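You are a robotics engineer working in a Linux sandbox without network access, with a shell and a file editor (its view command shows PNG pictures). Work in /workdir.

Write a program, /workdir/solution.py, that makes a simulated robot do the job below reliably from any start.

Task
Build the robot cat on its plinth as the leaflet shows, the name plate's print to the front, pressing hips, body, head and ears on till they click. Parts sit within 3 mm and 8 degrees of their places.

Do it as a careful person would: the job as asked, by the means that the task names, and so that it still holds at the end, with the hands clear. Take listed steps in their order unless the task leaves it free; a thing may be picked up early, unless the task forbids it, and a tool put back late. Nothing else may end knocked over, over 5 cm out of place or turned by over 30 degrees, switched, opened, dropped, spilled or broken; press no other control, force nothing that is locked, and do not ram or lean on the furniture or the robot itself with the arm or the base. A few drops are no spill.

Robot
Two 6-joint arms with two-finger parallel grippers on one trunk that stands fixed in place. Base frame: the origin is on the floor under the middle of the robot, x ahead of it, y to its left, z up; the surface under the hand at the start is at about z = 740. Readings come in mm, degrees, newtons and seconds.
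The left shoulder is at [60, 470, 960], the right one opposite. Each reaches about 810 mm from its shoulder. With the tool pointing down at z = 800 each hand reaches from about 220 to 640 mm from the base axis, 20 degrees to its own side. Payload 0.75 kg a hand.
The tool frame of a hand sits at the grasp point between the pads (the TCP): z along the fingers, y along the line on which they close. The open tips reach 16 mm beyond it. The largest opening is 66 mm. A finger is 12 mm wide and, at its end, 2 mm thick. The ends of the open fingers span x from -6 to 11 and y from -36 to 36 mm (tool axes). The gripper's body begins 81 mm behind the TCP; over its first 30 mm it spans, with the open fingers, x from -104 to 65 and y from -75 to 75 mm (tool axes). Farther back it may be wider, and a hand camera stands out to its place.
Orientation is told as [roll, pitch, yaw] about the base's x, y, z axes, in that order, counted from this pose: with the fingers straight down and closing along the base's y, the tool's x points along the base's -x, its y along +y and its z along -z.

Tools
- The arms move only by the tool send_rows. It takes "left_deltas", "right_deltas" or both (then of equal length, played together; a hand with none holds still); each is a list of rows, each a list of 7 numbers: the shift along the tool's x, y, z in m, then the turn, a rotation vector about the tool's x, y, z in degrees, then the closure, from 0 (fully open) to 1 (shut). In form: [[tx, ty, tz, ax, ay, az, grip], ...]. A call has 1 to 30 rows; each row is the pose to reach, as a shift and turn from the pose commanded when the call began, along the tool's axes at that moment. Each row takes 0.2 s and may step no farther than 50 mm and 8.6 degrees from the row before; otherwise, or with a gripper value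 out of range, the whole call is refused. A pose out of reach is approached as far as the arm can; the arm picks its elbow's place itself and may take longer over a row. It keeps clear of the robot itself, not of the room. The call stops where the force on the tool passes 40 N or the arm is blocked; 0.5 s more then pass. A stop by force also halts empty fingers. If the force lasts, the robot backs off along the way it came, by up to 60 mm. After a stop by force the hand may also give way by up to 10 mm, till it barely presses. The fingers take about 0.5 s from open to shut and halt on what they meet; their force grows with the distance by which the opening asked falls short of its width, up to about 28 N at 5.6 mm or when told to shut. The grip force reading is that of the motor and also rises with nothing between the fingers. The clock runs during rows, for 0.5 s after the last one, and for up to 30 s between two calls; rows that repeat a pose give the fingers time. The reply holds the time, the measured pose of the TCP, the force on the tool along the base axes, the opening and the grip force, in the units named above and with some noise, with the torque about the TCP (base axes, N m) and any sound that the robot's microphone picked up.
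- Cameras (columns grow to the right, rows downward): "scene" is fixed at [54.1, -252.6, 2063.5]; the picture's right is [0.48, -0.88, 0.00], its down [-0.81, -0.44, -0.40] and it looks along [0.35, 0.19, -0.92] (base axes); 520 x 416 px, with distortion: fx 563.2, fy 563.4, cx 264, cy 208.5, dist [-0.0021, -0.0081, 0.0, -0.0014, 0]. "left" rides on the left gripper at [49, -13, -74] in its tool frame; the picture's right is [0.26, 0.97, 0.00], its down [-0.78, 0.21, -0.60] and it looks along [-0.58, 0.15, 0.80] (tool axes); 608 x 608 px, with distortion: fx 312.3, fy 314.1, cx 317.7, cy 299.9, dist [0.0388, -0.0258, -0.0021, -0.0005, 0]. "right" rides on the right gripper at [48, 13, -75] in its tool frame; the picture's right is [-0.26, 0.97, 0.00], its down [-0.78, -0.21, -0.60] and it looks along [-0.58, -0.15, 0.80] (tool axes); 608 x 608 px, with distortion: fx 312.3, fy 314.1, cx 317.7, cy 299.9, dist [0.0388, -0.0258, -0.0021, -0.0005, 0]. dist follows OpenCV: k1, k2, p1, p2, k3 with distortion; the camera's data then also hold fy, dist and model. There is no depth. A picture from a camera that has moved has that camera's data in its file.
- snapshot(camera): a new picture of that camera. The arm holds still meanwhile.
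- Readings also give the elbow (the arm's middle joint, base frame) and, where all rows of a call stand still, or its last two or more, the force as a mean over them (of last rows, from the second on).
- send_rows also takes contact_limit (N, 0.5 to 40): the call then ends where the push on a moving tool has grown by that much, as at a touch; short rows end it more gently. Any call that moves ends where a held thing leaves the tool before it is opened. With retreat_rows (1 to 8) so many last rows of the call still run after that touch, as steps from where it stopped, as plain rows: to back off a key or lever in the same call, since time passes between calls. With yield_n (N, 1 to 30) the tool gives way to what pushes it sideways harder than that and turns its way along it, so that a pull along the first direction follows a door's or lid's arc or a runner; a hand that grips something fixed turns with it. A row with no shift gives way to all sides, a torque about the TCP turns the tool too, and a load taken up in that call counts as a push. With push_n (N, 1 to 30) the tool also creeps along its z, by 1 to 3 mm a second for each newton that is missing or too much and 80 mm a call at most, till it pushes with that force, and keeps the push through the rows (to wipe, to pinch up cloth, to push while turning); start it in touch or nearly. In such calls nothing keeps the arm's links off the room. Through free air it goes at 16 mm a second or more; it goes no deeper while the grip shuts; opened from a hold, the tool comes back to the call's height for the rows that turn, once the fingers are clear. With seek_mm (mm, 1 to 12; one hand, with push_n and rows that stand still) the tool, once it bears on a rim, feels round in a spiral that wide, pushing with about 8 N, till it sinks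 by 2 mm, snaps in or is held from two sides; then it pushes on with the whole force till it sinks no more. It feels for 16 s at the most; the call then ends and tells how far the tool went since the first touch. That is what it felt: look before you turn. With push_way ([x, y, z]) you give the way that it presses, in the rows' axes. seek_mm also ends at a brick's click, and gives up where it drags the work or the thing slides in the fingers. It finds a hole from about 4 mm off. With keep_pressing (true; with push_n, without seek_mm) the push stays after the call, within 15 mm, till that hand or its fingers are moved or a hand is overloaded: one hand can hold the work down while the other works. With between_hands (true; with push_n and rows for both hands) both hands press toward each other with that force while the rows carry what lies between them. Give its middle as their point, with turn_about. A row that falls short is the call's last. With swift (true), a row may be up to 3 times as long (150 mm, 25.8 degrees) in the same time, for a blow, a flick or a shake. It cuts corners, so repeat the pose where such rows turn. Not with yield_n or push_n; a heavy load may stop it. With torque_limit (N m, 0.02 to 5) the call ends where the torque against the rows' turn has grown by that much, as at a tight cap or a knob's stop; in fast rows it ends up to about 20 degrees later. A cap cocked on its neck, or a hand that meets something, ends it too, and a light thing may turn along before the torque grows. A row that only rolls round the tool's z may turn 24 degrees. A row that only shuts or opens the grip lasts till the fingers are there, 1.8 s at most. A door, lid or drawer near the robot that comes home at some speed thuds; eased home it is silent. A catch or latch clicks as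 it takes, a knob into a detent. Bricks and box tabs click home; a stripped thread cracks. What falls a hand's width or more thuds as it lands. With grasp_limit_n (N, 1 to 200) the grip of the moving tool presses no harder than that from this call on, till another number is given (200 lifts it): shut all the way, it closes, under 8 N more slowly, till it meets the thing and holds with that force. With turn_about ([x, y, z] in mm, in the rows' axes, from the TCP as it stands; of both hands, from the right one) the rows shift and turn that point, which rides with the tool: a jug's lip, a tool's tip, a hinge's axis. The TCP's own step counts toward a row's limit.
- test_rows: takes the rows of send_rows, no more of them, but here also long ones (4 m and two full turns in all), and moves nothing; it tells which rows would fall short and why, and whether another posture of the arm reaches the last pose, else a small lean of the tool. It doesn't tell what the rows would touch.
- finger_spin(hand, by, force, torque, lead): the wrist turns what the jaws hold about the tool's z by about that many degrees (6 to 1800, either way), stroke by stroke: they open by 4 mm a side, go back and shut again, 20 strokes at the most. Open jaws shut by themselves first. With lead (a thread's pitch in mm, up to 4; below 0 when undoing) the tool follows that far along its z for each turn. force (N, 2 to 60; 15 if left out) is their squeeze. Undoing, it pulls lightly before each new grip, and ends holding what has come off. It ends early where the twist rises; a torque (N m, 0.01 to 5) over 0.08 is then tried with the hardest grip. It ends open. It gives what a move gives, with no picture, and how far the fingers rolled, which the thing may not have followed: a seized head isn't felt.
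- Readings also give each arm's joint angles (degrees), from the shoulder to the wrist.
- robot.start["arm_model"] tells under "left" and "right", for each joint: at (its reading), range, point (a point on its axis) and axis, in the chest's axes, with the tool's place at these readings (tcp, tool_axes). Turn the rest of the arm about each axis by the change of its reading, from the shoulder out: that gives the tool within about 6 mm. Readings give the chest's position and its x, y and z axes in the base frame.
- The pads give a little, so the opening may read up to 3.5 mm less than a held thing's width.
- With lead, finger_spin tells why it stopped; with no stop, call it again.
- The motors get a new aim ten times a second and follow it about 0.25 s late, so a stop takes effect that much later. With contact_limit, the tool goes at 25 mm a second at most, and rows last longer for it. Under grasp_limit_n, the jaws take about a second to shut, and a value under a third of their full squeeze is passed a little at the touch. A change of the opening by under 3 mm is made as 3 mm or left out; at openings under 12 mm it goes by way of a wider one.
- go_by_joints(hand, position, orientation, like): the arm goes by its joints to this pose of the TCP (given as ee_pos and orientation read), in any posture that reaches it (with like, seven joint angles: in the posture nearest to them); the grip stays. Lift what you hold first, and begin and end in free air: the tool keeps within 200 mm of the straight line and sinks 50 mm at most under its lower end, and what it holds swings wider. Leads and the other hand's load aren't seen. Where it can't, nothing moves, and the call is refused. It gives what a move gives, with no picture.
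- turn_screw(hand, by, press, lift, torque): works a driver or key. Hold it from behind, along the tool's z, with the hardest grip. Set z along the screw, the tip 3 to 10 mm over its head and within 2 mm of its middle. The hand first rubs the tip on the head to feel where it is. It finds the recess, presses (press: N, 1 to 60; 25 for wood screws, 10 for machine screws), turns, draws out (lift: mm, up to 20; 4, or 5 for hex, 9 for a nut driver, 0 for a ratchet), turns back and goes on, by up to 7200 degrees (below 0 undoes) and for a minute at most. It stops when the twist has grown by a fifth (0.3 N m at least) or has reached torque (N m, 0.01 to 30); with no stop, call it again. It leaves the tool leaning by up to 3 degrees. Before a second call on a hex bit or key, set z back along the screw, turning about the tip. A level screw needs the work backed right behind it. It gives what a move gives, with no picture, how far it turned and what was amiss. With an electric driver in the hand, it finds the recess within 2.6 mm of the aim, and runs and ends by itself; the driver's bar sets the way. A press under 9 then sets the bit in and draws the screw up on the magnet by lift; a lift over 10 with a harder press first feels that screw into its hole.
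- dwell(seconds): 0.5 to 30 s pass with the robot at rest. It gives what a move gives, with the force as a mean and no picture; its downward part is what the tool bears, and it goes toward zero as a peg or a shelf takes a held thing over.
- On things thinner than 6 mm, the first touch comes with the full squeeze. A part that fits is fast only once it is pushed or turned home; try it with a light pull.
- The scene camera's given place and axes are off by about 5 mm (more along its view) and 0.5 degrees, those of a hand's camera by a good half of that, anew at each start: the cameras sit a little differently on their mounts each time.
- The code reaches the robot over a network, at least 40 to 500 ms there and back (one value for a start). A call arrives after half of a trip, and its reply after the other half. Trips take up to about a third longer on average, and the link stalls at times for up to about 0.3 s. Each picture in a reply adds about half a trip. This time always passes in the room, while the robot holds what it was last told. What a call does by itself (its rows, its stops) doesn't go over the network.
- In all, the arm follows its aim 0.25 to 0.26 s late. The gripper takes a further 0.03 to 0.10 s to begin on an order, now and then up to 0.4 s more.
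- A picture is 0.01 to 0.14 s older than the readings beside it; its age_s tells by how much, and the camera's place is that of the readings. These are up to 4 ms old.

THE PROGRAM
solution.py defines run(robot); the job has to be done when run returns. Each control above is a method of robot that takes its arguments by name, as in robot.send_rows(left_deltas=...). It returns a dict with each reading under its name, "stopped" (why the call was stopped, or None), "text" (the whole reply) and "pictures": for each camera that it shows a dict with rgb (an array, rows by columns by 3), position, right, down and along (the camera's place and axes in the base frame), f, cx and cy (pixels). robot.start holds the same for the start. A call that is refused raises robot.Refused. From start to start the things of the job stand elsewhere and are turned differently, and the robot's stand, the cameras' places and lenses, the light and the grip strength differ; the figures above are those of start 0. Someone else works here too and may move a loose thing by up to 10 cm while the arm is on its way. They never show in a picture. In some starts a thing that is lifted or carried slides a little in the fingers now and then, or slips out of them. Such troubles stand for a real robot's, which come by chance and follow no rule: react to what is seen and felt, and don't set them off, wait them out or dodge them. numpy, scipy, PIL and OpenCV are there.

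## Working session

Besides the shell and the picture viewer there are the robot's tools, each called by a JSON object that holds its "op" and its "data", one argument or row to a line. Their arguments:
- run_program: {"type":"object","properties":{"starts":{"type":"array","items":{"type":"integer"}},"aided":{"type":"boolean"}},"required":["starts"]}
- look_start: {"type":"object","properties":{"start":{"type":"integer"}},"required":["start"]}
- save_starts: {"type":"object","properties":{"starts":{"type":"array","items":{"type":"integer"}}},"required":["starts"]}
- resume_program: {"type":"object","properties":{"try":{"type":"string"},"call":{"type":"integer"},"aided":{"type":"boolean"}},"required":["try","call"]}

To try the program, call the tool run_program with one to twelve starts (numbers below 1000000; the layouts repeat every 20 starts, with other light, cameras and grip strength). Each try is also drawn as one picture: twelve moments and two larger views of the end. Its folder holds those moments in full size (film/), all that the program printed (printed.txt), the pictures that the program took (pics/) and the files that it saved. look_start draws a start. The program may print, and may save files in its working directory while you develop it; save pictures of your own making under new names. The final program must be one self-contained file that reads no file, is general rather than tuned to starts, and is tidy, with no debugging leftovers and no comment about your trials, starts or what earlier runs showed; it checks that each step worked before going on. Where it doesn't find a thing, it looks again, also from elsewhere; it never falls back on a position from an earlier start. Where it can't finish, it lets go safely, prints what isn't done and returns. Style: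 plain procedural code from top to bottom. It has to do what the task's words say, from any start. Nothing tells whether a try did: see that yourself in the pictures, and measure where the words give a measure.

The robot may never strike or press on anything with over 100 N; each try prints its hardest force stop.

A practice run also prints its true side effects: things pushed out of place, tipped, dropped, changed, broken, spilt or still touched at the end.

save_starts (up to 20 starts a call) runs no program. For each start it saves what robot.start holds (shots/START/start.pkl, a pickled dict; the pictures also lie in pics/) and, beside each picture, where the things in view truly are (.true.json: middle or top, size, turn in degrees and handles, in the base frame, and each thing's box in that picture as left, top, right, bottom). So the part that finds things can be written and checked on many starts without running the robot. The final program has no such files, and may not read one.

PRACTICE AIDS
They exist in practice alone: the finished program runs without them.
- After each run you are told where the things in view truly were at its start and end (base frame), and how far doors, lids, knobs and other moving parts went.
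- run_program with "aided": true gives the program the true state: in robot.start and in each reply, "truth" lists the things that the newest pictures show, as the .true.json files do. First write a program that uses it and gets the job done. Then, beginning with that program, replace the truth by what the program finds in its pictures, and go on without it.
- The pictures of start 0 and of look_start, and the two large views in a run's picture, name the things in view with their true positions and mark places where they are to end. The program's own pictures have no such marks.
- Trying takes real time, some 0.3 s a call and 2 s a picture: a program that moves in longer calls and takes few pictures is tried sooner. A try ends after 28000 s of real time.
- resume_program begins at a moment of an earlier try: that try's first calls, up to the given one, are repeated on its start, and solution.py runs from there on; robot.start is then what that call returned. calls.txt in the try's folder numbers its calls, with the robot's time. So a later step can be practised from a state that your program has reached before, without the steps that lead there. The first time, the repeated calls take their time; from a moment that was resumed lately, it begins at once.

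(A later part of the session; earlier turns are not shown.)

```bash
cd /workdir; cat > dev/base0.py <<'E'
import pickle, time
import numpy as np
import cv2
from scipy.spatial.transform import Rotation as Rot

DOWN = np.diag([-1.0, 1.0, -1.0])
LOG = []
S = {}

def rpy(r, p, y):
    return Rot.from_euler('xyz', [r, p, y], degrees=True).as_matrix() @ DOWN

def pose(rep, h):
    return np.array(rep[h + '_ee_pos'], float), rpy(*rep[h + '_orientation'])

def note(tag, rep):
    S['rep'] = rep
    LOG.append((tag, {k: v for k, v in rep.items()}, {h: (S['cmd'][h][0].copy(), S['cmd'][h][1].copy()) for h in ('left', 'right')}))

def init(robot):
    S['robot'] = robot
    S['cmd'] = {h: pose(robot.start, h) for h in ('left', 'right')}
    S['cam'] = {}
    for h in ('left', 'right'):
        if h in robot.start['pictures']:
            p, R = pose(robot.start, h)
            c = robot.start['pictures'][h]
            S['cam'][h] = (R.T @ (c['position'] - p), R.T @ np.array([c['right'], c['down'], c['along']]).T)
    note('start', robot.start)

def move(h, p, R, grip=0.0, step=30.0, astep=6.0, hold=0, **kw):
    p = np.array(p, float)
    while True:
        p0, R0 = S['cmd'][h]
        d = R0.T @ (p - p0)
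        rv = Rot.from_matrix(R0.T @ R).as_rotvec(degrees=True)
        n = int(max(1, np.ceil(np.linalg.norm(d) / step), np.ceil(np.linalg.norm(rv) / astep)))
        m = min(n, 30 - hold)
        rows = [list(d * i / n / 1000) + list(rv * i / n) + [grip] for i in range(1, m + 1)]
        rows += [rows[-1]] * hold
        rep = S['robot'].send_rows(**{h + '_deltas': [[float(x) for x in r] for r in rows]}, **kw)
        S['cmd'][h] = (p0 + R0 @ d * m / n, R0 @ Rot.from_rotvec(rv * m / n, degrees=True).as_matrix())
        note('move', rep)
        if rep['stopped']:
            print('STOP', rep['stopped'])
            return rep
        if m == n:
            return rep

def snap(h, tag='snap'):
    rep = S['robot'].snapshot(camera=h)
    note(tag, rep)
    return rep

def view_pose(h, target, R, dist, uv):
    t, Rc = S['cam'][h]
    r = np.array([(uv[0] - 317.7) / 312.3, (uv[1] - 299.9) / 314.1, 1.0])
    r /= np.linalg.norm(r)
    return np.array(target, float) - R @ (t + Rc @ r * dist)

def save():
    pickle.dump(LOG, open('log.pkl', 'wb'))
E
cat > dev/ex1.py <<'E'
def run(robot):
    init(robot)
    try:
        t0=time.time()
        rep = move('right', [350, -350, 1000], rpy(0, 0, 0))
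        print(rep['text'], list(rep), list(rep['pictures']), time.time()-t0)
        rep = snap('right'); print(rep['text'], list(rep), list(rep['pictures']), time.time()-t0)
        TL=np.array([854,279,1030.]);TR=np.array([895,-127,1020.]);BR=np.array([756,-130,744.])
        def leaf(a,b): return TL+(TR-TL)*a+(BR-TR)*b
        R=rpy(0,-48,0)
        for b in (0.27,0.55,0.8):
            for a in (0.15,0.4):
                p=view_pose('left',leaf(a,b),R,150,(320,150))
                p[2]=max(p[2],880)
                rep=move('left',p,R,hold=2); print(p,rep['left_ee_pos'],rep['left_orientation'])
                snap('left')
        move('left',[450,200,1000],rpy(0,0,0))
        move('left',[350,350,1000],rpy(0,0,0))
        for b in (0.27,0.55,0.8):
            for a in (0.6,0.85):
                p=view_pose('right',leaf(a,b),R,150,(320,150))
                p[2]=max(p[2],880)
                rep=move('right',p,R,hold=2); print(p,rep['right_ee_pos'],rep['right_orientation'])
                snap('right')
    finally:
        save()
E
cat dev/base0.py dev/ex1.py > solution.py
```

```text
(no output)
```

{"op": "run_program", "data": {
  "starts": [2],
  "aided": true
}}

```text
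start 2: the program ran to its end; ended at 42 s after 28 calls; force stops 0; side effects: none; picture: runs/003_start2/film.png
truly, at the start (base frame, mm): weighted plinth middle [574.0, -42.0, 781.0], turned -94.0 degrees; robot boot middle [396.0, 69.0, 751.0], turned -102.0 degrees; ribbed leg middle [651.0, 67.0, 753.0], turned -107.0 degrees; robot arm middle [564.0, 168.0, 768.0], turned 66.0 degrees; robot boot middle [438.0, -133.0, 751.0], turned -82.0 degrees; ribbed leg middle [568.0, -177.0, 753.0], turned -56.0 degrees; robot arm middle [512.0, -262.0, 768.0], turned -71.0 degrees; cat tail middle [564.0, -290.0, 774.0], turned -41.0 degrees; bell collar middle [569.0, -373.0, 745.0], turned -92.0 degrees; name plate middle [423.0, 156.0, 749.0], turned -86.0 degrees; hip block middle [642.0, 161.0, 758.0], turned -86.0 degrees; robot body middle [643.0, 276.0, 783.0], turned -76.0 degrees; cat head middle [673.0, -257.0, 771.0], turned -130.0 degrees; cat ear middle [495.0, 207.0, 757.0], turned -103.0 degrees; cat ear middle [417.0, -289.0, 757.0], turned -86.0 degrees
truly, at the end (base frame, mm): weighted plinth middle [574.0, -42.0, 781.0], turned -94.0 degrees; robot boot middle [396.0, 69.0, 751.0], turned -102.0 degrees; ribbed leg middle [651.0, 67.0, 753.0], turned -107.0 degrees; robot arm middle [564.0, 168.0, 768.0], turned 66.0 degrees; robot boot middle [438.0, -133.0, 751.0], turned -82.0 degrees; ribbed leg middle [568.0, -177.0, 753.0], turned -56.0 degrees; robot arm middle [512.0, -262.0, 768.0], turned -71.0 degrees; cat tail middle [564.0, -290.0, 774.0], turned -41.0 degrees; bell collar middle [569.0, -373.0, 745.0], turned -92.0 degrees; name plate middle [423.0, 156.0, 749.0], turned -86.0 degrees; hip block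 middle [642.0, 161.0, 758.0], turned -86.0 degrees; robot body middle [643.0, 276.0, 783.0], turned -76.0 degrees; cat head middle [673.0, -257.0, 771.0], turned -130.0 degrees; cat ear middle [495.0, 207.0, 757.0], turned -103.0 degrees; cat ear middle [417.0, -289.0, 757.0], turned -86.0 degrees
time_s: 1.7
left_ee_pos: [347.7, 695.1, 1066.5]
left_orientation: [-1.4, 1.8, 0.0]
left_contact_force: [0.3, -1.0, 0.7]
left_torque: [0.0, 0.18, 0.06]
left_finger_gap: 65.9
left_grasp_force: 0.0
left_joint angles: [-38.0, 2.6, 0.0, 85.6, 0.0, 94.0, -38.0]
left_elbow: [117.9, 515.0, 1256.9]
right_ee_pos: [351.7, -347.4, 995.4]
right_orientation: [-0.2, 0.8, -0.2]
right_contact_force: [12.3, 5.5, 2.3]
right_torque: [-0.19, 0.3, -0.01]
right_finger_gap: 65.9
right_grasp_force: 0.0
right_joint angles: [22.7, -6.0, 0.0, 109.4, 0.2, 77.5, 22.8]
right_elbow: [86.0, -458.8, 1265.0]
right joints allow a turn about the tool's z of: [150.0, -190.0]
chest position: [-0.1, 0.0, 959.9]
chest axes: [[1.0, 0.0, 0.0], [0.0, 1.0, 0.0], [0.0, 0.0, 1.0]] ['stopped', 'text', 'time_s', 'left_ee_pos', 'left_orientation', 'left_contact_force', 'left_torque', 'left_finger_gap', 'left_grasp_force', 'left_joint angles', 'left_elbow', 'right_ee_pos', 'right_orientation', 'right_contact_force', 'right_torque', 'right_finger_gap', 'right_grasp_force', 'right_joint angles', 'right_elbow', "right joints allow a turn about the tool's z of", 'chest position', 'chest axes', 'truth', 'pictures'] [] 1.764775037765503
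taken ['stopped', 'text', 'taken', 'truth', 'pictures'] ['right'] 2.7842705249786377
[ 782.7183197   221.03003157 1016.47705664] [728.3, 281.8, 1018.1] [0.7, -41.4, -0.2]
[ 792.9683197   119.53003157 1013.97705664] [727.5, 278.7, 1018.7] [0.8, -41.5, -0.4]
[743.7983197  220.19003157 939.19705664] [670.4, 377.1, 927.5] [1.3, -39.5, -0.7]
[754.0483197  118.69003157 936.69705664] [679.1, 279.5, 946.1] [0.8, -41.6, -0.4]
[709.0483197  219.44003157 880.        ] [627.8, 377.1, 877.1] [1.0, -39.8, -0.4]
[719.2983197  117.94003157 880.        ] [639.1, 279.4, 893.5] [0.9, -41.7, -0.4]
[ 800.2537044    29.21114527 1012.43526112] [603.3, -137.9, 1009.0] [0.4, -26.8, -0.6]
[ 810.5037044   -72.28885473 1009.93526112] [610.7, -237.9, 979.7] [-0.8, -25.0, 0.1]
[761.3337044   28.37114527 935.15526112] [538.2, -139.3, 941.1] [-0.4, -26.3, -0.1]
[771.5837044  -73.12885473 932.65526112] [545.3, -238.9, 925.5] [-0.7, -25.3, 0.1]
[726.5837044   27.62114527 880.        ] [484.4, -141.8, 911.4] [0.3, -27.0, -0.3]
[736.8337044  -73.87885473 880.        ] [493.4, -239.9, 893.0] [-0.8, -25.6, 0.1]
```

```bash
cd /workdir; ls runs/003_start2 runs/003_start2/pics; cat runs/003_start2/calls.txt | cut -c1-200 | head; python3 - <<'E'
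import pickle,numpy as np,cv2
L=pickle.load(open('runs/003_start2/log.pkl','rb'))
for t,r,c in L[3:8]:
    if t=='move': print(c['left'][0],[l for l in r['text'].split('\n') if not l.startswith('right') and not l.startswith('chest')])
ims=[list(r['pictures'].values())[0]['rgb'][::-1,::-1,::-1] for t,r,c in L if t=='snap'][1:]
cv2.imwrite('view/a.png',np.vstack([np.hstack(ims[i*3:i*3+3]) for i in range(2)]))
print(L[2][1]['truth'][0])
E
```

```text
runs/003_start2:
calls.txt
film
film.png
log.pkl
pics
printed.txt
solution.py

runs/003_start2/pics:
000_left.json
000_left.png
000_right.json
000_right.png
000_scene.json
000_scene.png
002_right.json
002_right.png
005_left.json
005_left.png
007_left.json
007_left.png
009_left.json
009_left.png
012_left.json
012_left.png
014_left.json
014_left.png
017_left.json
017_left.png
022_right.json
022_right.png
025_right.json
025_right.png
027_right.json
027_right.png
030_right.json
030_right.png
032_right.json
032_right.png
035_right.json
035_right.png
1 1.7 s send_rows
2 2.0 s snapshot
3 7.1 s send_rows
4 7.5 s snapshot
5 8.7 s send_rows
6 9.0 s snapshot
7 11.4 s send_rows
8 11.8 s snapshot
9 13.9 s send_rows
10 14.3 s snapshot
[ 782.7183197   221.03003157 1016.47705664] ['time_s: 7.1', 'left_ee_pos: [728.3, 281.8, 1018.1]', 'left_orientation: [0.7, -41.4, -0.2]', 'left_contact_force: [-6.7, 2.6, 0.8]', 'left_torque: [-0.13, -0.26, -0.03]', 'left_finger_gap: 65.9', 'left_grasp_force: 0.1', 'left_joint angles: [19.5, 57.5, 0.0, 13.5, -14.2, 70.0, 19.7]', 'left_elbow: [329.1, 375.0, 1070.9]', 'left hand out of reach, approached as far as the arm can: row 20 (row 20: the arm is stretched; short by 23.0 mm and 2.0 degrees)', "left joints allow a turn about the tool's z of: [190.0, -150.0]"]
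[ 792.9683197   119.53003157 1013.97705664] ['time_s: 8.7', 'left_ee_pos: [727.5, 278.7, 1018.7]', 'left_orientation: [0.8, -41.5, -0.4]', 'left_contact_force: [-1.1, 0.3, 2.7]', 'left_torque: [-0.05, 0.27, -0.05]', 'left_finger_gap: 65.9', 'left_grasp_force: 0.0', 'left_joint angles: [19.8, 57.8, 0.0, 12.9, -14.3, 70.2, 19.7]', 'left_elbow: [328.9, 373.0, 1069.1]', 'left hand out of reach, approached as far as the arm can: row 1 (row 1: the arm is stretched; short by 21.0 mm and 0.0 degrees)', "left joints allow a turn about the tool's z of: [190.0, -150.0]"]
[743.7983197  220.19003157 939.19705664] ['time_s: 11.4', 'left_ee_pos: [670.4, 377.1, 927.5]', 'left_orientation: [1.3, -39.5, -0.7]', 'left_contact_force: [19.4, -4.6, -1.4]', 'left_mean force: [19.98, -4.86, -2.35]', 'left_torque: [0.17, 0.31, 0.08]', 'left_finger_gap: 65.9', 'left_grasp_force: 0.2', 'left_joint angles: [11.2, 32.2, 0.0, 77.4, -14.9, 32.4, 20.8]', 'left_elbow: [266.3, 429.1, 1182.0]', "left joints allow a turn about the tool's z of: [190.0, -150.0]"]
{'name': 'weighted plinth', 'centre': [574.0, -42.0, 781.0], 'size': [150.0, 128.0, 83.0], 'yaw': -94.0, 'tilt': 0, 'foot_top_z': [740.0, 823.0]}
```

View /workdir/view/a.png

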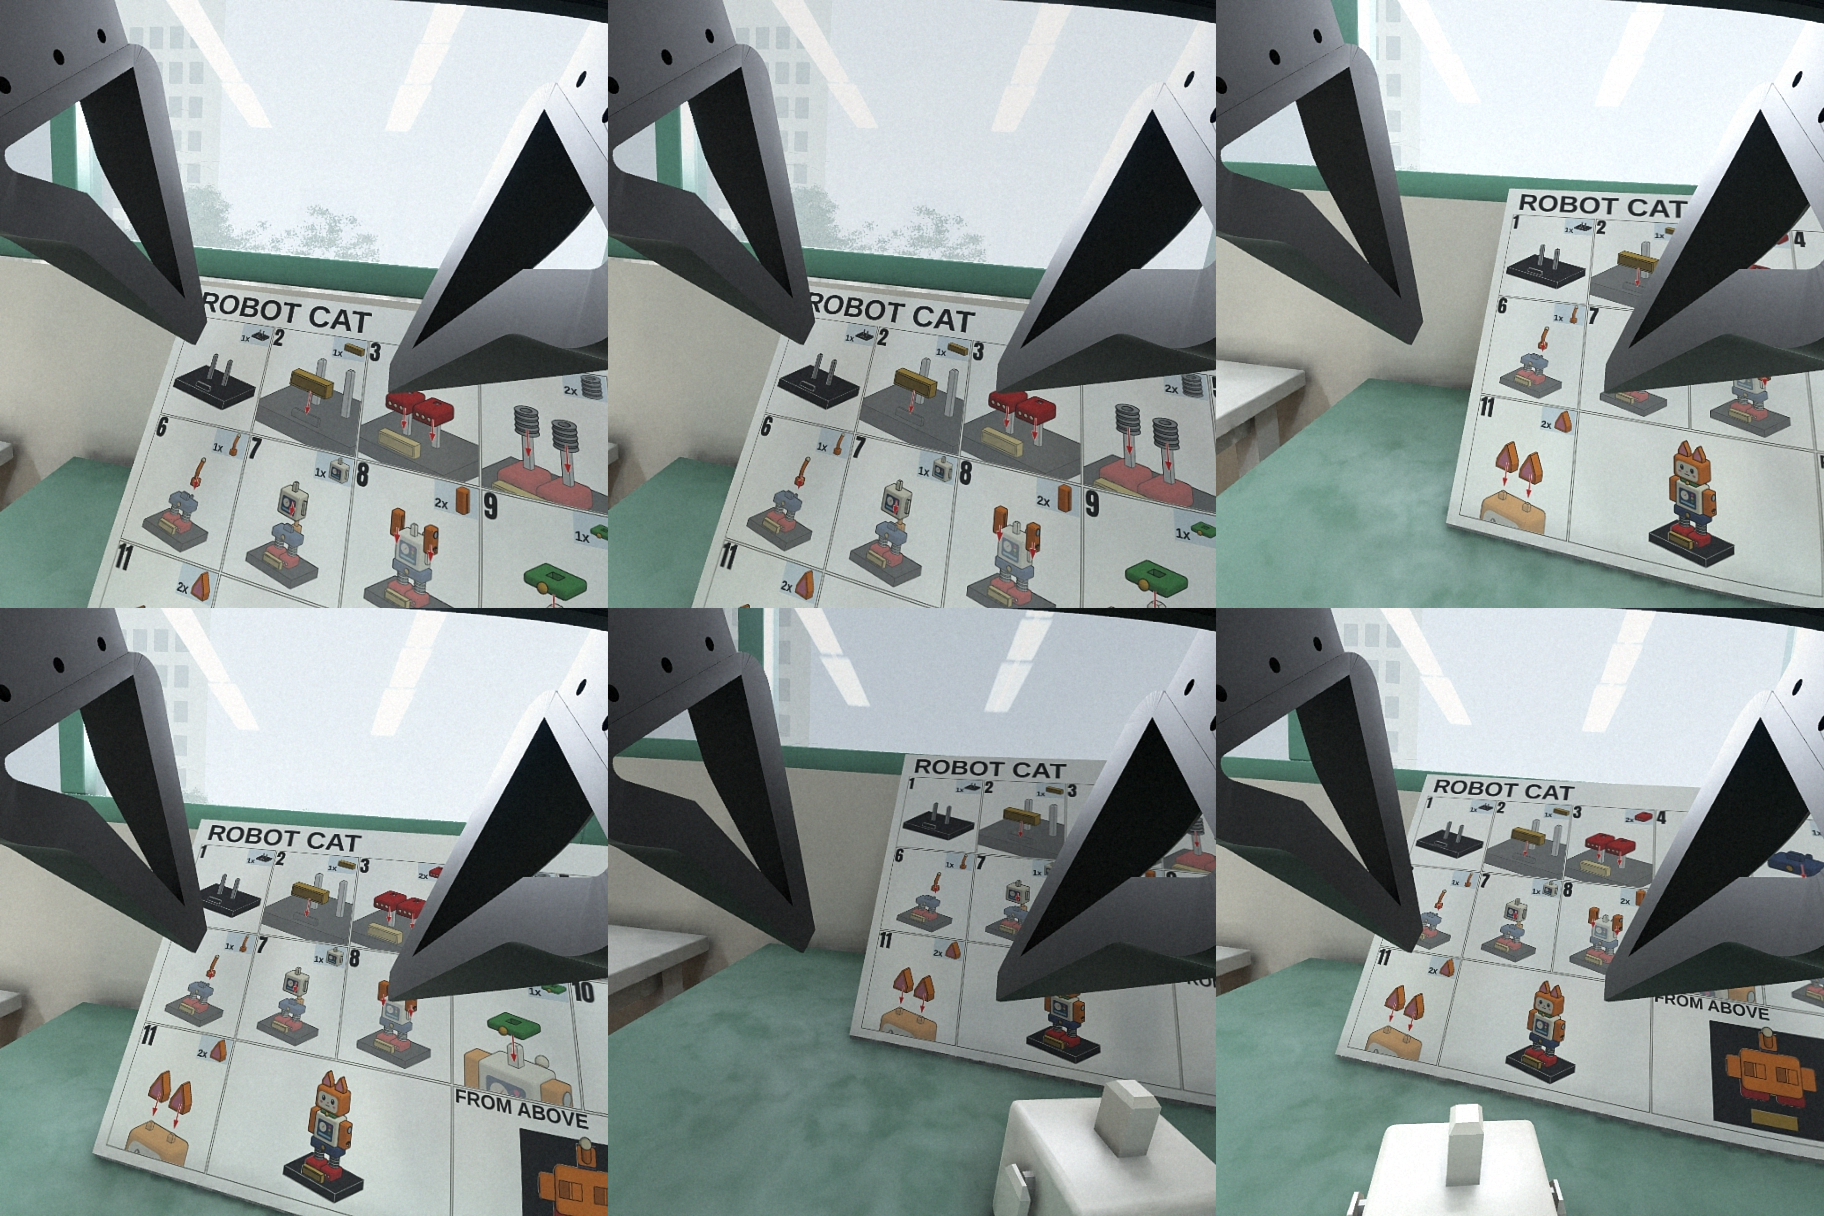

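```bash
cd /workdir; cat > dev/kin.py <<'E'
SIDE = {'left': 1.0, 'right': -1.0}
UPPER, CRANK, FORE, HAND = 300.0, 60.0, 300.0, 199.7

def rot(axis, deg):
    c, s = np.cos(np.radians(deg)), np.sin(np.radians(deg))
    i, j = (axis + 1) % 3, (axis + 2) % 3
    m = np.eye(3)
    m[i, i] = m[j, j] = c
    m[i, j], m[j, i] = -s, s
    return m

def shoulder(h):
    return np.array([60.0, 470.0 * SIDE[h], 960.0])

def fk(h, q):
    s = -SIDE[h]
    A = rot(2, s * q[0]) @ rot(1, q[1])
    e = shoulder(h) + A @ [CRANK, 0, UPPER]
    A = A @ rot(1, q[2])
    w = e + A[:, 2] * FORE
    A = A @ rot(2, s * q[3]) @ rot(1, q[4]) @ rot(2, s * q[5])
    return w + A[:, 2] * HAND, A

def ik(h, p, R):
    s = -SIDE[h]
    w = p - R[:, 2] * HAND - shoulder(h)
    a = np.hypot(UPPER, CRANK)
    d = np.linalg.norm(w)
    if d >= a + FORE:
        return None
    head = np.degrees(np.arctan2(w[1], w[0]))
    lean = np.degrees(np.arctan2(np.hypot(w[0], w[1]), w[2]) - np.arccos((a * a + d * d - FORE ** 2) / (2 * a * d)))
    bend = 180 - np.degrees(np.arccos((a * a + FORE ** 2 - d * d) / (2 * a * FORE)))
    off = np.degrees(np.arctan2(CRANK, UPPER))
    M = (rot(2, head) @ rot(1, lean + bend)).T @ R
    q3 = np.degrees(np.arctan2(M[1, 2], M[0, 2]))
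    q4 = np.degrees(np.arccos(np.clip(M[2, 2], -1, 1)))
    q5 = np.degrees(np.arctan2(M[2, 1], -M[2, 0]))
    return np.array([s * head, lean - off, bend + off, s * q3, q4, s * q5])

def joints(rep, h):
    return np.array(rep[h + '_joint angles'], float)[[0, 1, 3, 4, 5, 6]]
E
cat > dev/t.py <<'E'
exec(open('dev/base0.py').read()); exec(open('dev/kin.py').read())
np.set_printoptions(precision=2,suppress=True,linewidth=200)
L=pickle.load(open('runs/003_start2/log.pkl','rb'))
for t,r,c in L:
    if t=='move':
        for h in ('left','right'):
            p,R=pose(r,h); q=joints(r,h); p2,R2=fk(h,q)
            print(h,p2-p,Rot.from_matrix(R2@R.T).as_rotvec(degrees=True),q, None if ik(h,p,R) is None else ik(h,p,R)-q)
E
python3 dev/t.py | awk 'NR%3==0'
```

```text
left [0.05 0.36 0.38] [ 0.02 -0.    0.01] [ 19.5  57.5  13.5 -14.2  70.   19.7] [ 0.03 -0.3   0.67 -0.03 -0.36  0.12]
right [ 0.54 -0.08 -0.09] [-0.03  0.01  0.05] [ 22.5  -6.2 109.7   0.2  77.3  22.7] [ 0.04 -0.11  0.1   0.02 -0.02  0.08]
left [ 0.18 -0.52 -0.4 ] [ 0.03  0.09 -0.08] [ 21.6  37.7  64.9 -22.9  40.4  34. ] [-0.03 -0.13  0.2  -0.12 -0.13  0.18]
right [ 0.54 -0.08 -0.09] [-0.03  0.01  0.05] [ 22.5  -6.2 109.7   0.2  77.3  22.7] [ 0.04 -0.11  0.1   0.02 -0.02  0.08]
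left [ 0.19 -0.53  0.05] [-0.    0.1  -0.01] [18.6  2.6 92.   1.1 92.2 18.3] [-0.05 -0.13  0.16 -0.04 -0.13 -0.04]
right [ 0.54 -0.08 -0.09] [-0.03  0.01  0.05] [ 22.5  -6.2 109.7   0.2  77.3  22.7] [ 0.04 -0.11  0.1   0.02 -0.02  0.08]
left [ 0.49 -0.35 -0.35] [ 0.03  0.09 -0.08] [ -8.2 -19.9 112.2  -1.1  94.1  -8.6] [-0.14 -0.14  0.05  0.04  0.01 -0.06]
right [-0.26  0.67 -0.74] [-0.08  0.14  0.11] [ 40.5  34.1  66.5 -19.6  60.7  47.4] [-0.05 -0.16  0.18 -0.09 -0.15  0.14]
left [ 0.49 -0.35 -0.35] [ 0.03  0.09 -0.08] [ -8.2 -19.9 112.2  -1.1  94.1  -8.6] [-0.14 -0.14  0.05  0.04  0.01 -0.06]
right [-0.22  0.46 -0.76] [-0.04  0.05  0.06] [ 33.9  19.8 100.1 -22.5  41.1  48.5] [-0.06 -0.1   0.01  0.01  0.02 -0.01]
```

```bash
cd /workdir; cat > dev/path0.py <<'E'
QLO = np.array([-170, -95, 16, -170, 8, -170.]); QHI = np.array([170, 67, 170, 170, 122, 170.])
def ikok(h, p, R):
    q = ik(h, p, R)
    return q if q is not None and (q > QLO).all() and (q < QHI).all() else None

def follow(h, poses, grip=0.0, hold=0, **kw):
    poses = list(poses) + [poses[-1]] * hold
    while poses:
        part, poses = poses[:30], poses[30:]
        p0, R0 = S['cmd'][h]
        rows = [[float(x) for x in list(R0.T @ (p - p0) / 1000) + list(Rot.from_matrix(R0.T @ R).as_rotvec(degrees=True)) + [grip]] for p, R in part]
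        rep = S['robot'].send_rows(**{h + '_deltas': rows}, **kw)
        S['cmd'][h] = part[-1]
        note('move', rep)
        if rep['stopped'] or 'out of reach' in rep['text']:
            print('STOP', rep['stopped'], [l for l in rep['text'].split('\n') if 'reach' in l])
            if rep['stopped']: return rep
    return rep

def jpath(h, a, b, step=35.0, astep=7.0):
    qa, qb = ik(h, *a), ik(h, *b)
    n = 1
    while True:
        ps = [fk(h, qa + (qb - qa) * i / n) for i in range(n + 1)]
        if all(np.linalg.norm(u[0] - v[0]) < step and Rot.from_matrix(u[1].T @ v[1]).magnitude() < np.radians(astep) for u, v in zip(ps, ps[1:])):
            return ps[1:]
        n += 1

def line(a, b, step=10.0):
    rv = Rot.from_matrix(a[1].T @ b[1]).as_rotvec()
    n = int(max(1, np.ceil(np.linalg.norm(b[0] - a[0]) / step), np.ceil(np.degrees(np.linalg.norm(rv)) / 6)))
    return [(a[0] + (b[0] - a[0]) * i / n, a[1] @ Rot.from_rotvec(rv * i / n).as_matrix()) for i in range(1, n + 1)]

def boxpts(lo, hi, step=15):
    g = np.meshgrid(*[np.linspace(l, u, int(np.ceil((u - l) / step)) + 1) for l, u in zip(lo, hi)])
    return np.array([x.ravel() for x in g]).T
GP = np.vstack([boxpts([-104, -25, -125], [0, 25, -78]), boxpts([-40, -75, -125], [40, 75, -78]), boxpts([30, -30, -110], [65, 30, -62]),
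                boxpts([-8, 30, -30], [12, 45, 16], 8), boxpts([-8, -45, -30], [12, -30, 16], 8), boxpts([-30, 30, -80], [30, 65, -30]), boxpts([-30, -65, -80], [30, -30, -30]),
                boxpts([-35, -35, -240], [35, 35, -120], 25)])
def clearance(p, R, things):
    P = p + GP @ R.T
    c = (P[:, 2] - 740).min()
    for t in things:
        q = np.abs((P - t['centre']) @ rot(2, t['yaw'])) - np.array(t['size']) / 2
        c = min(c, np.linalg.norm(np.maximum(q, 0), axis=1).min())
    n = np.cross([41, -406, 0], [-139, -3, -270.]); n /= np.linalg.norm(n); n *= -np.sign(n[0])
    m = (P[:, 1] > -160) & (P[:, 1] < 310) & (P[:, 2] < 1070)
    if m.any(): c = min(c, ((P[m] - [756, -130, 744]) @ n).min())
    return c

def goto(h, p, R, things, grip=0.0):
    a = S['cmd'][h]
    for up in (0, 40, 80, 120, 160):
        way = [a]
        if up:
            for u, V in (a, (p, R)):
                for back in (0, 15, 30, 60):
                    d = shoulder(h) - u; d[2] = 0
                    w = u + [0, 0, up] + d / np.linalg.norm(d) * (back + up / 4)
                    if ikok(h, w, V) is not None:
                        way.append((w, V)); break
        way.append((p, R))
        ps = sum([jpath(h, u, v) for u, v in zip(way, way[1:])], [])
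        if min(clearance(u, V, things) for u, V in ps) > 24:
            return follow(h, ps, grip, hold=2)
    print('no path'); return None
E
cat > dev/ex2.py <<'E'
def plan_view(h, target, az, el, dmin, things, rng):
    d = np.array([np.cos(np.radians(az)) * np.cos(np.radians(el)), np.sin(np.radians(az)) * np.cos(np.radians(el)), -np.sin(np.radians(el))])
    t, Rc = S['cam'][h]
    best = None
    for i in range(1500):
        uv = (rng.uniform(220, 420), rng.uniform(95, 150))
        r = np.array([(uv[0] - 317.7) / 312.3, (uv[1] - 299.9) / 314.1, 1.0]); r = Rc @ r / np.linalg.norm(r)
        dd = d + rng.normal(size=3) * 0.12; dd /= np.linalg.norm(dd)
        R = Rot.from_rotvec(dd * rng.uniform(0, 6.283)).as_matrix() @ Rot.align_vectors([dd], [r])[0].as_matrix()
        dist = dmin + rng.uniform(0, 1) ** 2 * 90
        p = target - dd * dist - R @ t
        q = ikok(h, p, R)
        cost = dist + 100 * np.linalg.norm(dd - d)
        if q is None or abs(q[3]) > 100 or (best and cost > best[0]): continue
        if clearance(p, R, things) < 30: continue
        best = (cost, p, R)
    return best

def run(robot):
    init(robot)
    rng = np.random.default_rng(0)
    things = robot.start['truth']
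    try:
        def get(n, side):
            return sorted([t for t in things if n in t['name']], key=lambda t: -side * t['centre'][1])[0]
        for h, lst in (('right', [('plinth', 200), ('boot', 120), ('leg', 110), ('arm', 120), ('tail', 130), ('collar', 120), ('head', 150), ('ear', 110)]),
                       ('left', [('plate', 120), ('hip', 150), ('body', 160), ('arm', 120)])):
            for n, dm in lst:
                t = get(n, SIDE[h])
                for az, el in ((0, 85), (0, 40), (90, 45), (-90, 45), (180, 50)):
                    b = plan_view(h, np.array(t['centre']), t['yaw'] + 90 + az, el, dm, things, rng)
                    if b is None: print('none', n, az); continue
                    if goto(h, b[1], b[2], things) is not None:
                        snap(h, 'v %s %s %d %d' % (h, n, az, el))
            if h == 'right':
                for y, z in ((-90, 980), (-40, 880)):
                    for x in range(800, 500, -10):
                        p = np.array([x, y, z], float); R = rpy(0, -45, 15)
                        if ikok(h, p, R) is not None and clearance(p, R, things) > 30:
                            goto(h, p, R, things); snap(h, 'leaf'); break
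            goto(h, np.array([300, 300 * SIDE[h], 1000.]), rpy(0, 0, 0), things)
        goto('left', np.array([420, 130, 950.]), rpy(0, 0, 0), things)
        goto('right', np.array([400, -130, 1070.]), rpy(0, -70, 90), things)
        snap('right', 'hand')
        goto('left', np.array([420, 130, 950.]), rpy(0, 0, -90), things)
        snap('right', 'hand')
        goto('left', np.array([420, 130, 950.]), rpy(0, 0, -90), things, 1.0)
        snap('right', 'hand')
        snap('left', 'hand')
    finally:
        save()
E
cat dev/base0.py dev/kin.py dev/path0.py dev/ex2.py > solution.py
```

```text
(no output)
```

{"op": "run_program", "data": {
  "starts": [2],
  "aided": true
}}

```text
start 2: the program ran to its end; ended at 488 s after 145 calls; force stops 0; side effects: none; picture: runs/004_start2/film.png
truly, at the start (base frame, mm): weighted plinth middle [574.0, -42.0, 781.0], turned -94.0 degrees; robot boot middle [396.0, 69.0, 751.0], turned -102.0 degrees; ribbed leg middle [651.0, 67.0, 753.0], turned -107.0 degrees; robot arm middle [564.0, 168.0, 768.0], turned 66.0 degrees; robot boot middle [438.0, -133.0, 751.0], turned -82.0 degrees; ribbed leg middle [568.0, -177.0, 753.0], turned -56.0 degrees; robot arm middle [512.0, -262.0, 768.0], turned -71.0 degrees; cat tail middle [564.0, -290.0, 774.0], turned -41.0 degrees; bell collar middle [569.0, -373.0, 745.0], turned -92.0 degrees; name plate middle [423.0, 156.0, 749.0], turned -86.0 degrees; hip block middle [642.0, 161.0, 758.0], turned -86.0 degrees; robot body middle [643.0, 276.0, 783.0], turned -76.0 degrees; cat head middle [673.0, -257.0, 771.0], turned -130.0 degrees; cat ear middle [495.0, 207.0, 757.0], turned -103.0 degrees; cat ear middle [417.0, -289.0, 757.0],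 turned -86.0 degrees
truly, at the end (base frame, mm): weighted plinth middle [574.0, -42.0, 781.0], turned -94.0 degrees; robot boot middle [396.0, 69.0, 751.0], turned -102.0 degrees; ribbed leg middle [651.0, 67.0, 753.0], turned -107.0 degrees; robot arm middle [564.0, 168.0, 768.0], turned 66.0 degrees; robot boot middle [438.0, -133.0, 751.0], turned -82.0 degrees; ribbed leg middle [568.0, -177.0, 753.0], turned -56.0 degrees; robot arm middle [512.0, -262.0, 768.0], turned -71.0 degrees; cat tail middle [564.0, -290.0, 774.0], turned -41.0 degrees; bell collar middle [569.0, -373.0, 745.0], turned -92.0 degrees; name plate middle [423.0, 156.0, 749.0], turned -86.0 degrees; hip block middle [642.0, 161.0, 758.0], turned -86.0 degrees; robot body middle [643.0, 276.0, 783.0], turned -76.0 degrees; cat head middle [673.0, -257.0, 771.0], turned -130.0 degrees; cat ear middle [495.0, 207.0, 757.0], turned -103.0 degrees; cat ear middle [417.0, -289.0, 757.0], turned -86.0 degrees; leaflet middle [848.0, 195.0, 873.0], turned -95.0 degrees
none plinth -90
none plinth 180
none leg 180
none head -90
none head 180
none hip 90
none hip 180
none body 90
none body 180
none arm 0
```

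```bash
cd /workdir; cat > dev/crop.py <<'E'
exec(open('dev/base0.py').read()); exec(open('dev/kin.py').read())
import sys
L=pickle.load(open('runs/004_start2/log.pkl','rb'))
things=L[0][1]['truth']
def get(n, side): return sorted([t for t in things if n in t['name']], key=lambda t: -side * t['centre'][1])[0]
def virt(c,target,span,N=440):
    Rc=np.array([c['right'],c['down'],c['along']]).T
    d=target-c['position'];D=np.linalg.norm(d);d/=D
    r=np.cross(d,[0,0,1.]) if d[2]>-0.95 else np.cross(d,[1,0,0.]); r/=np.linalg.norm(r); V=np.array([r,np.cross(d,r),d]).T
    K=np.array([[c['f'],0,c['cx']],[0,c['fy'],c['cy']],[0,0,1]]); f=N*D/span
    m=cv2.initUndistortRectifyMap(K,c['dist'],V.T@Rc,np.array([[f,0,N/2],[0,f,N/2],[0,0,1]]),(N,N),cv2.CV_32FC1)
    return cv2.remap(c['rgb'][:,:,::-1].copy(),*m,cv2.INTER_CUBIC)
rows={}
for tag,r,_ in L:
    if tag.startswith('v '):
        _,h,n,az,el=tag.split(); t=get(n,SIDE[h])
        im=virt(r['pictures'][h],np.array(t['centre']),np.linalg.norm(t['size'])*1.0+22,380)
        cv2.putText(im,tag,(3,14),0,0.5,(0,255,255),1)
        rows.setdefault(h+n,[]).append(im)
def sheet(names,fn):
    cv2.imwrite(fn,np.vstack([np.hstack(rows[n]+[rows[n][0]*0]*(5-len(rows[n]))) for n in names]))
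sheet(['rightplinth','rightboot','rightleg','leftplate'],'view/a.png')
sheet(['lefthip','leftbody','rightarm','righttail'],'view/b.png')
sheet(['rightcollar','righthead','rightear','leftarm'],'view/c.png')
cv2.imwrite('view/d.png',np.vstack([np.hstack(x) for x in np.array([list(r['pictures'].values())[0]['rgb'][::-1,::-1,::-1] for tag,r,_ in L if tag in('leaf','hand')]).reshape(2,3,608,608,3)]))
E
python3 dev/crop.py
```

```text
(no output)
```

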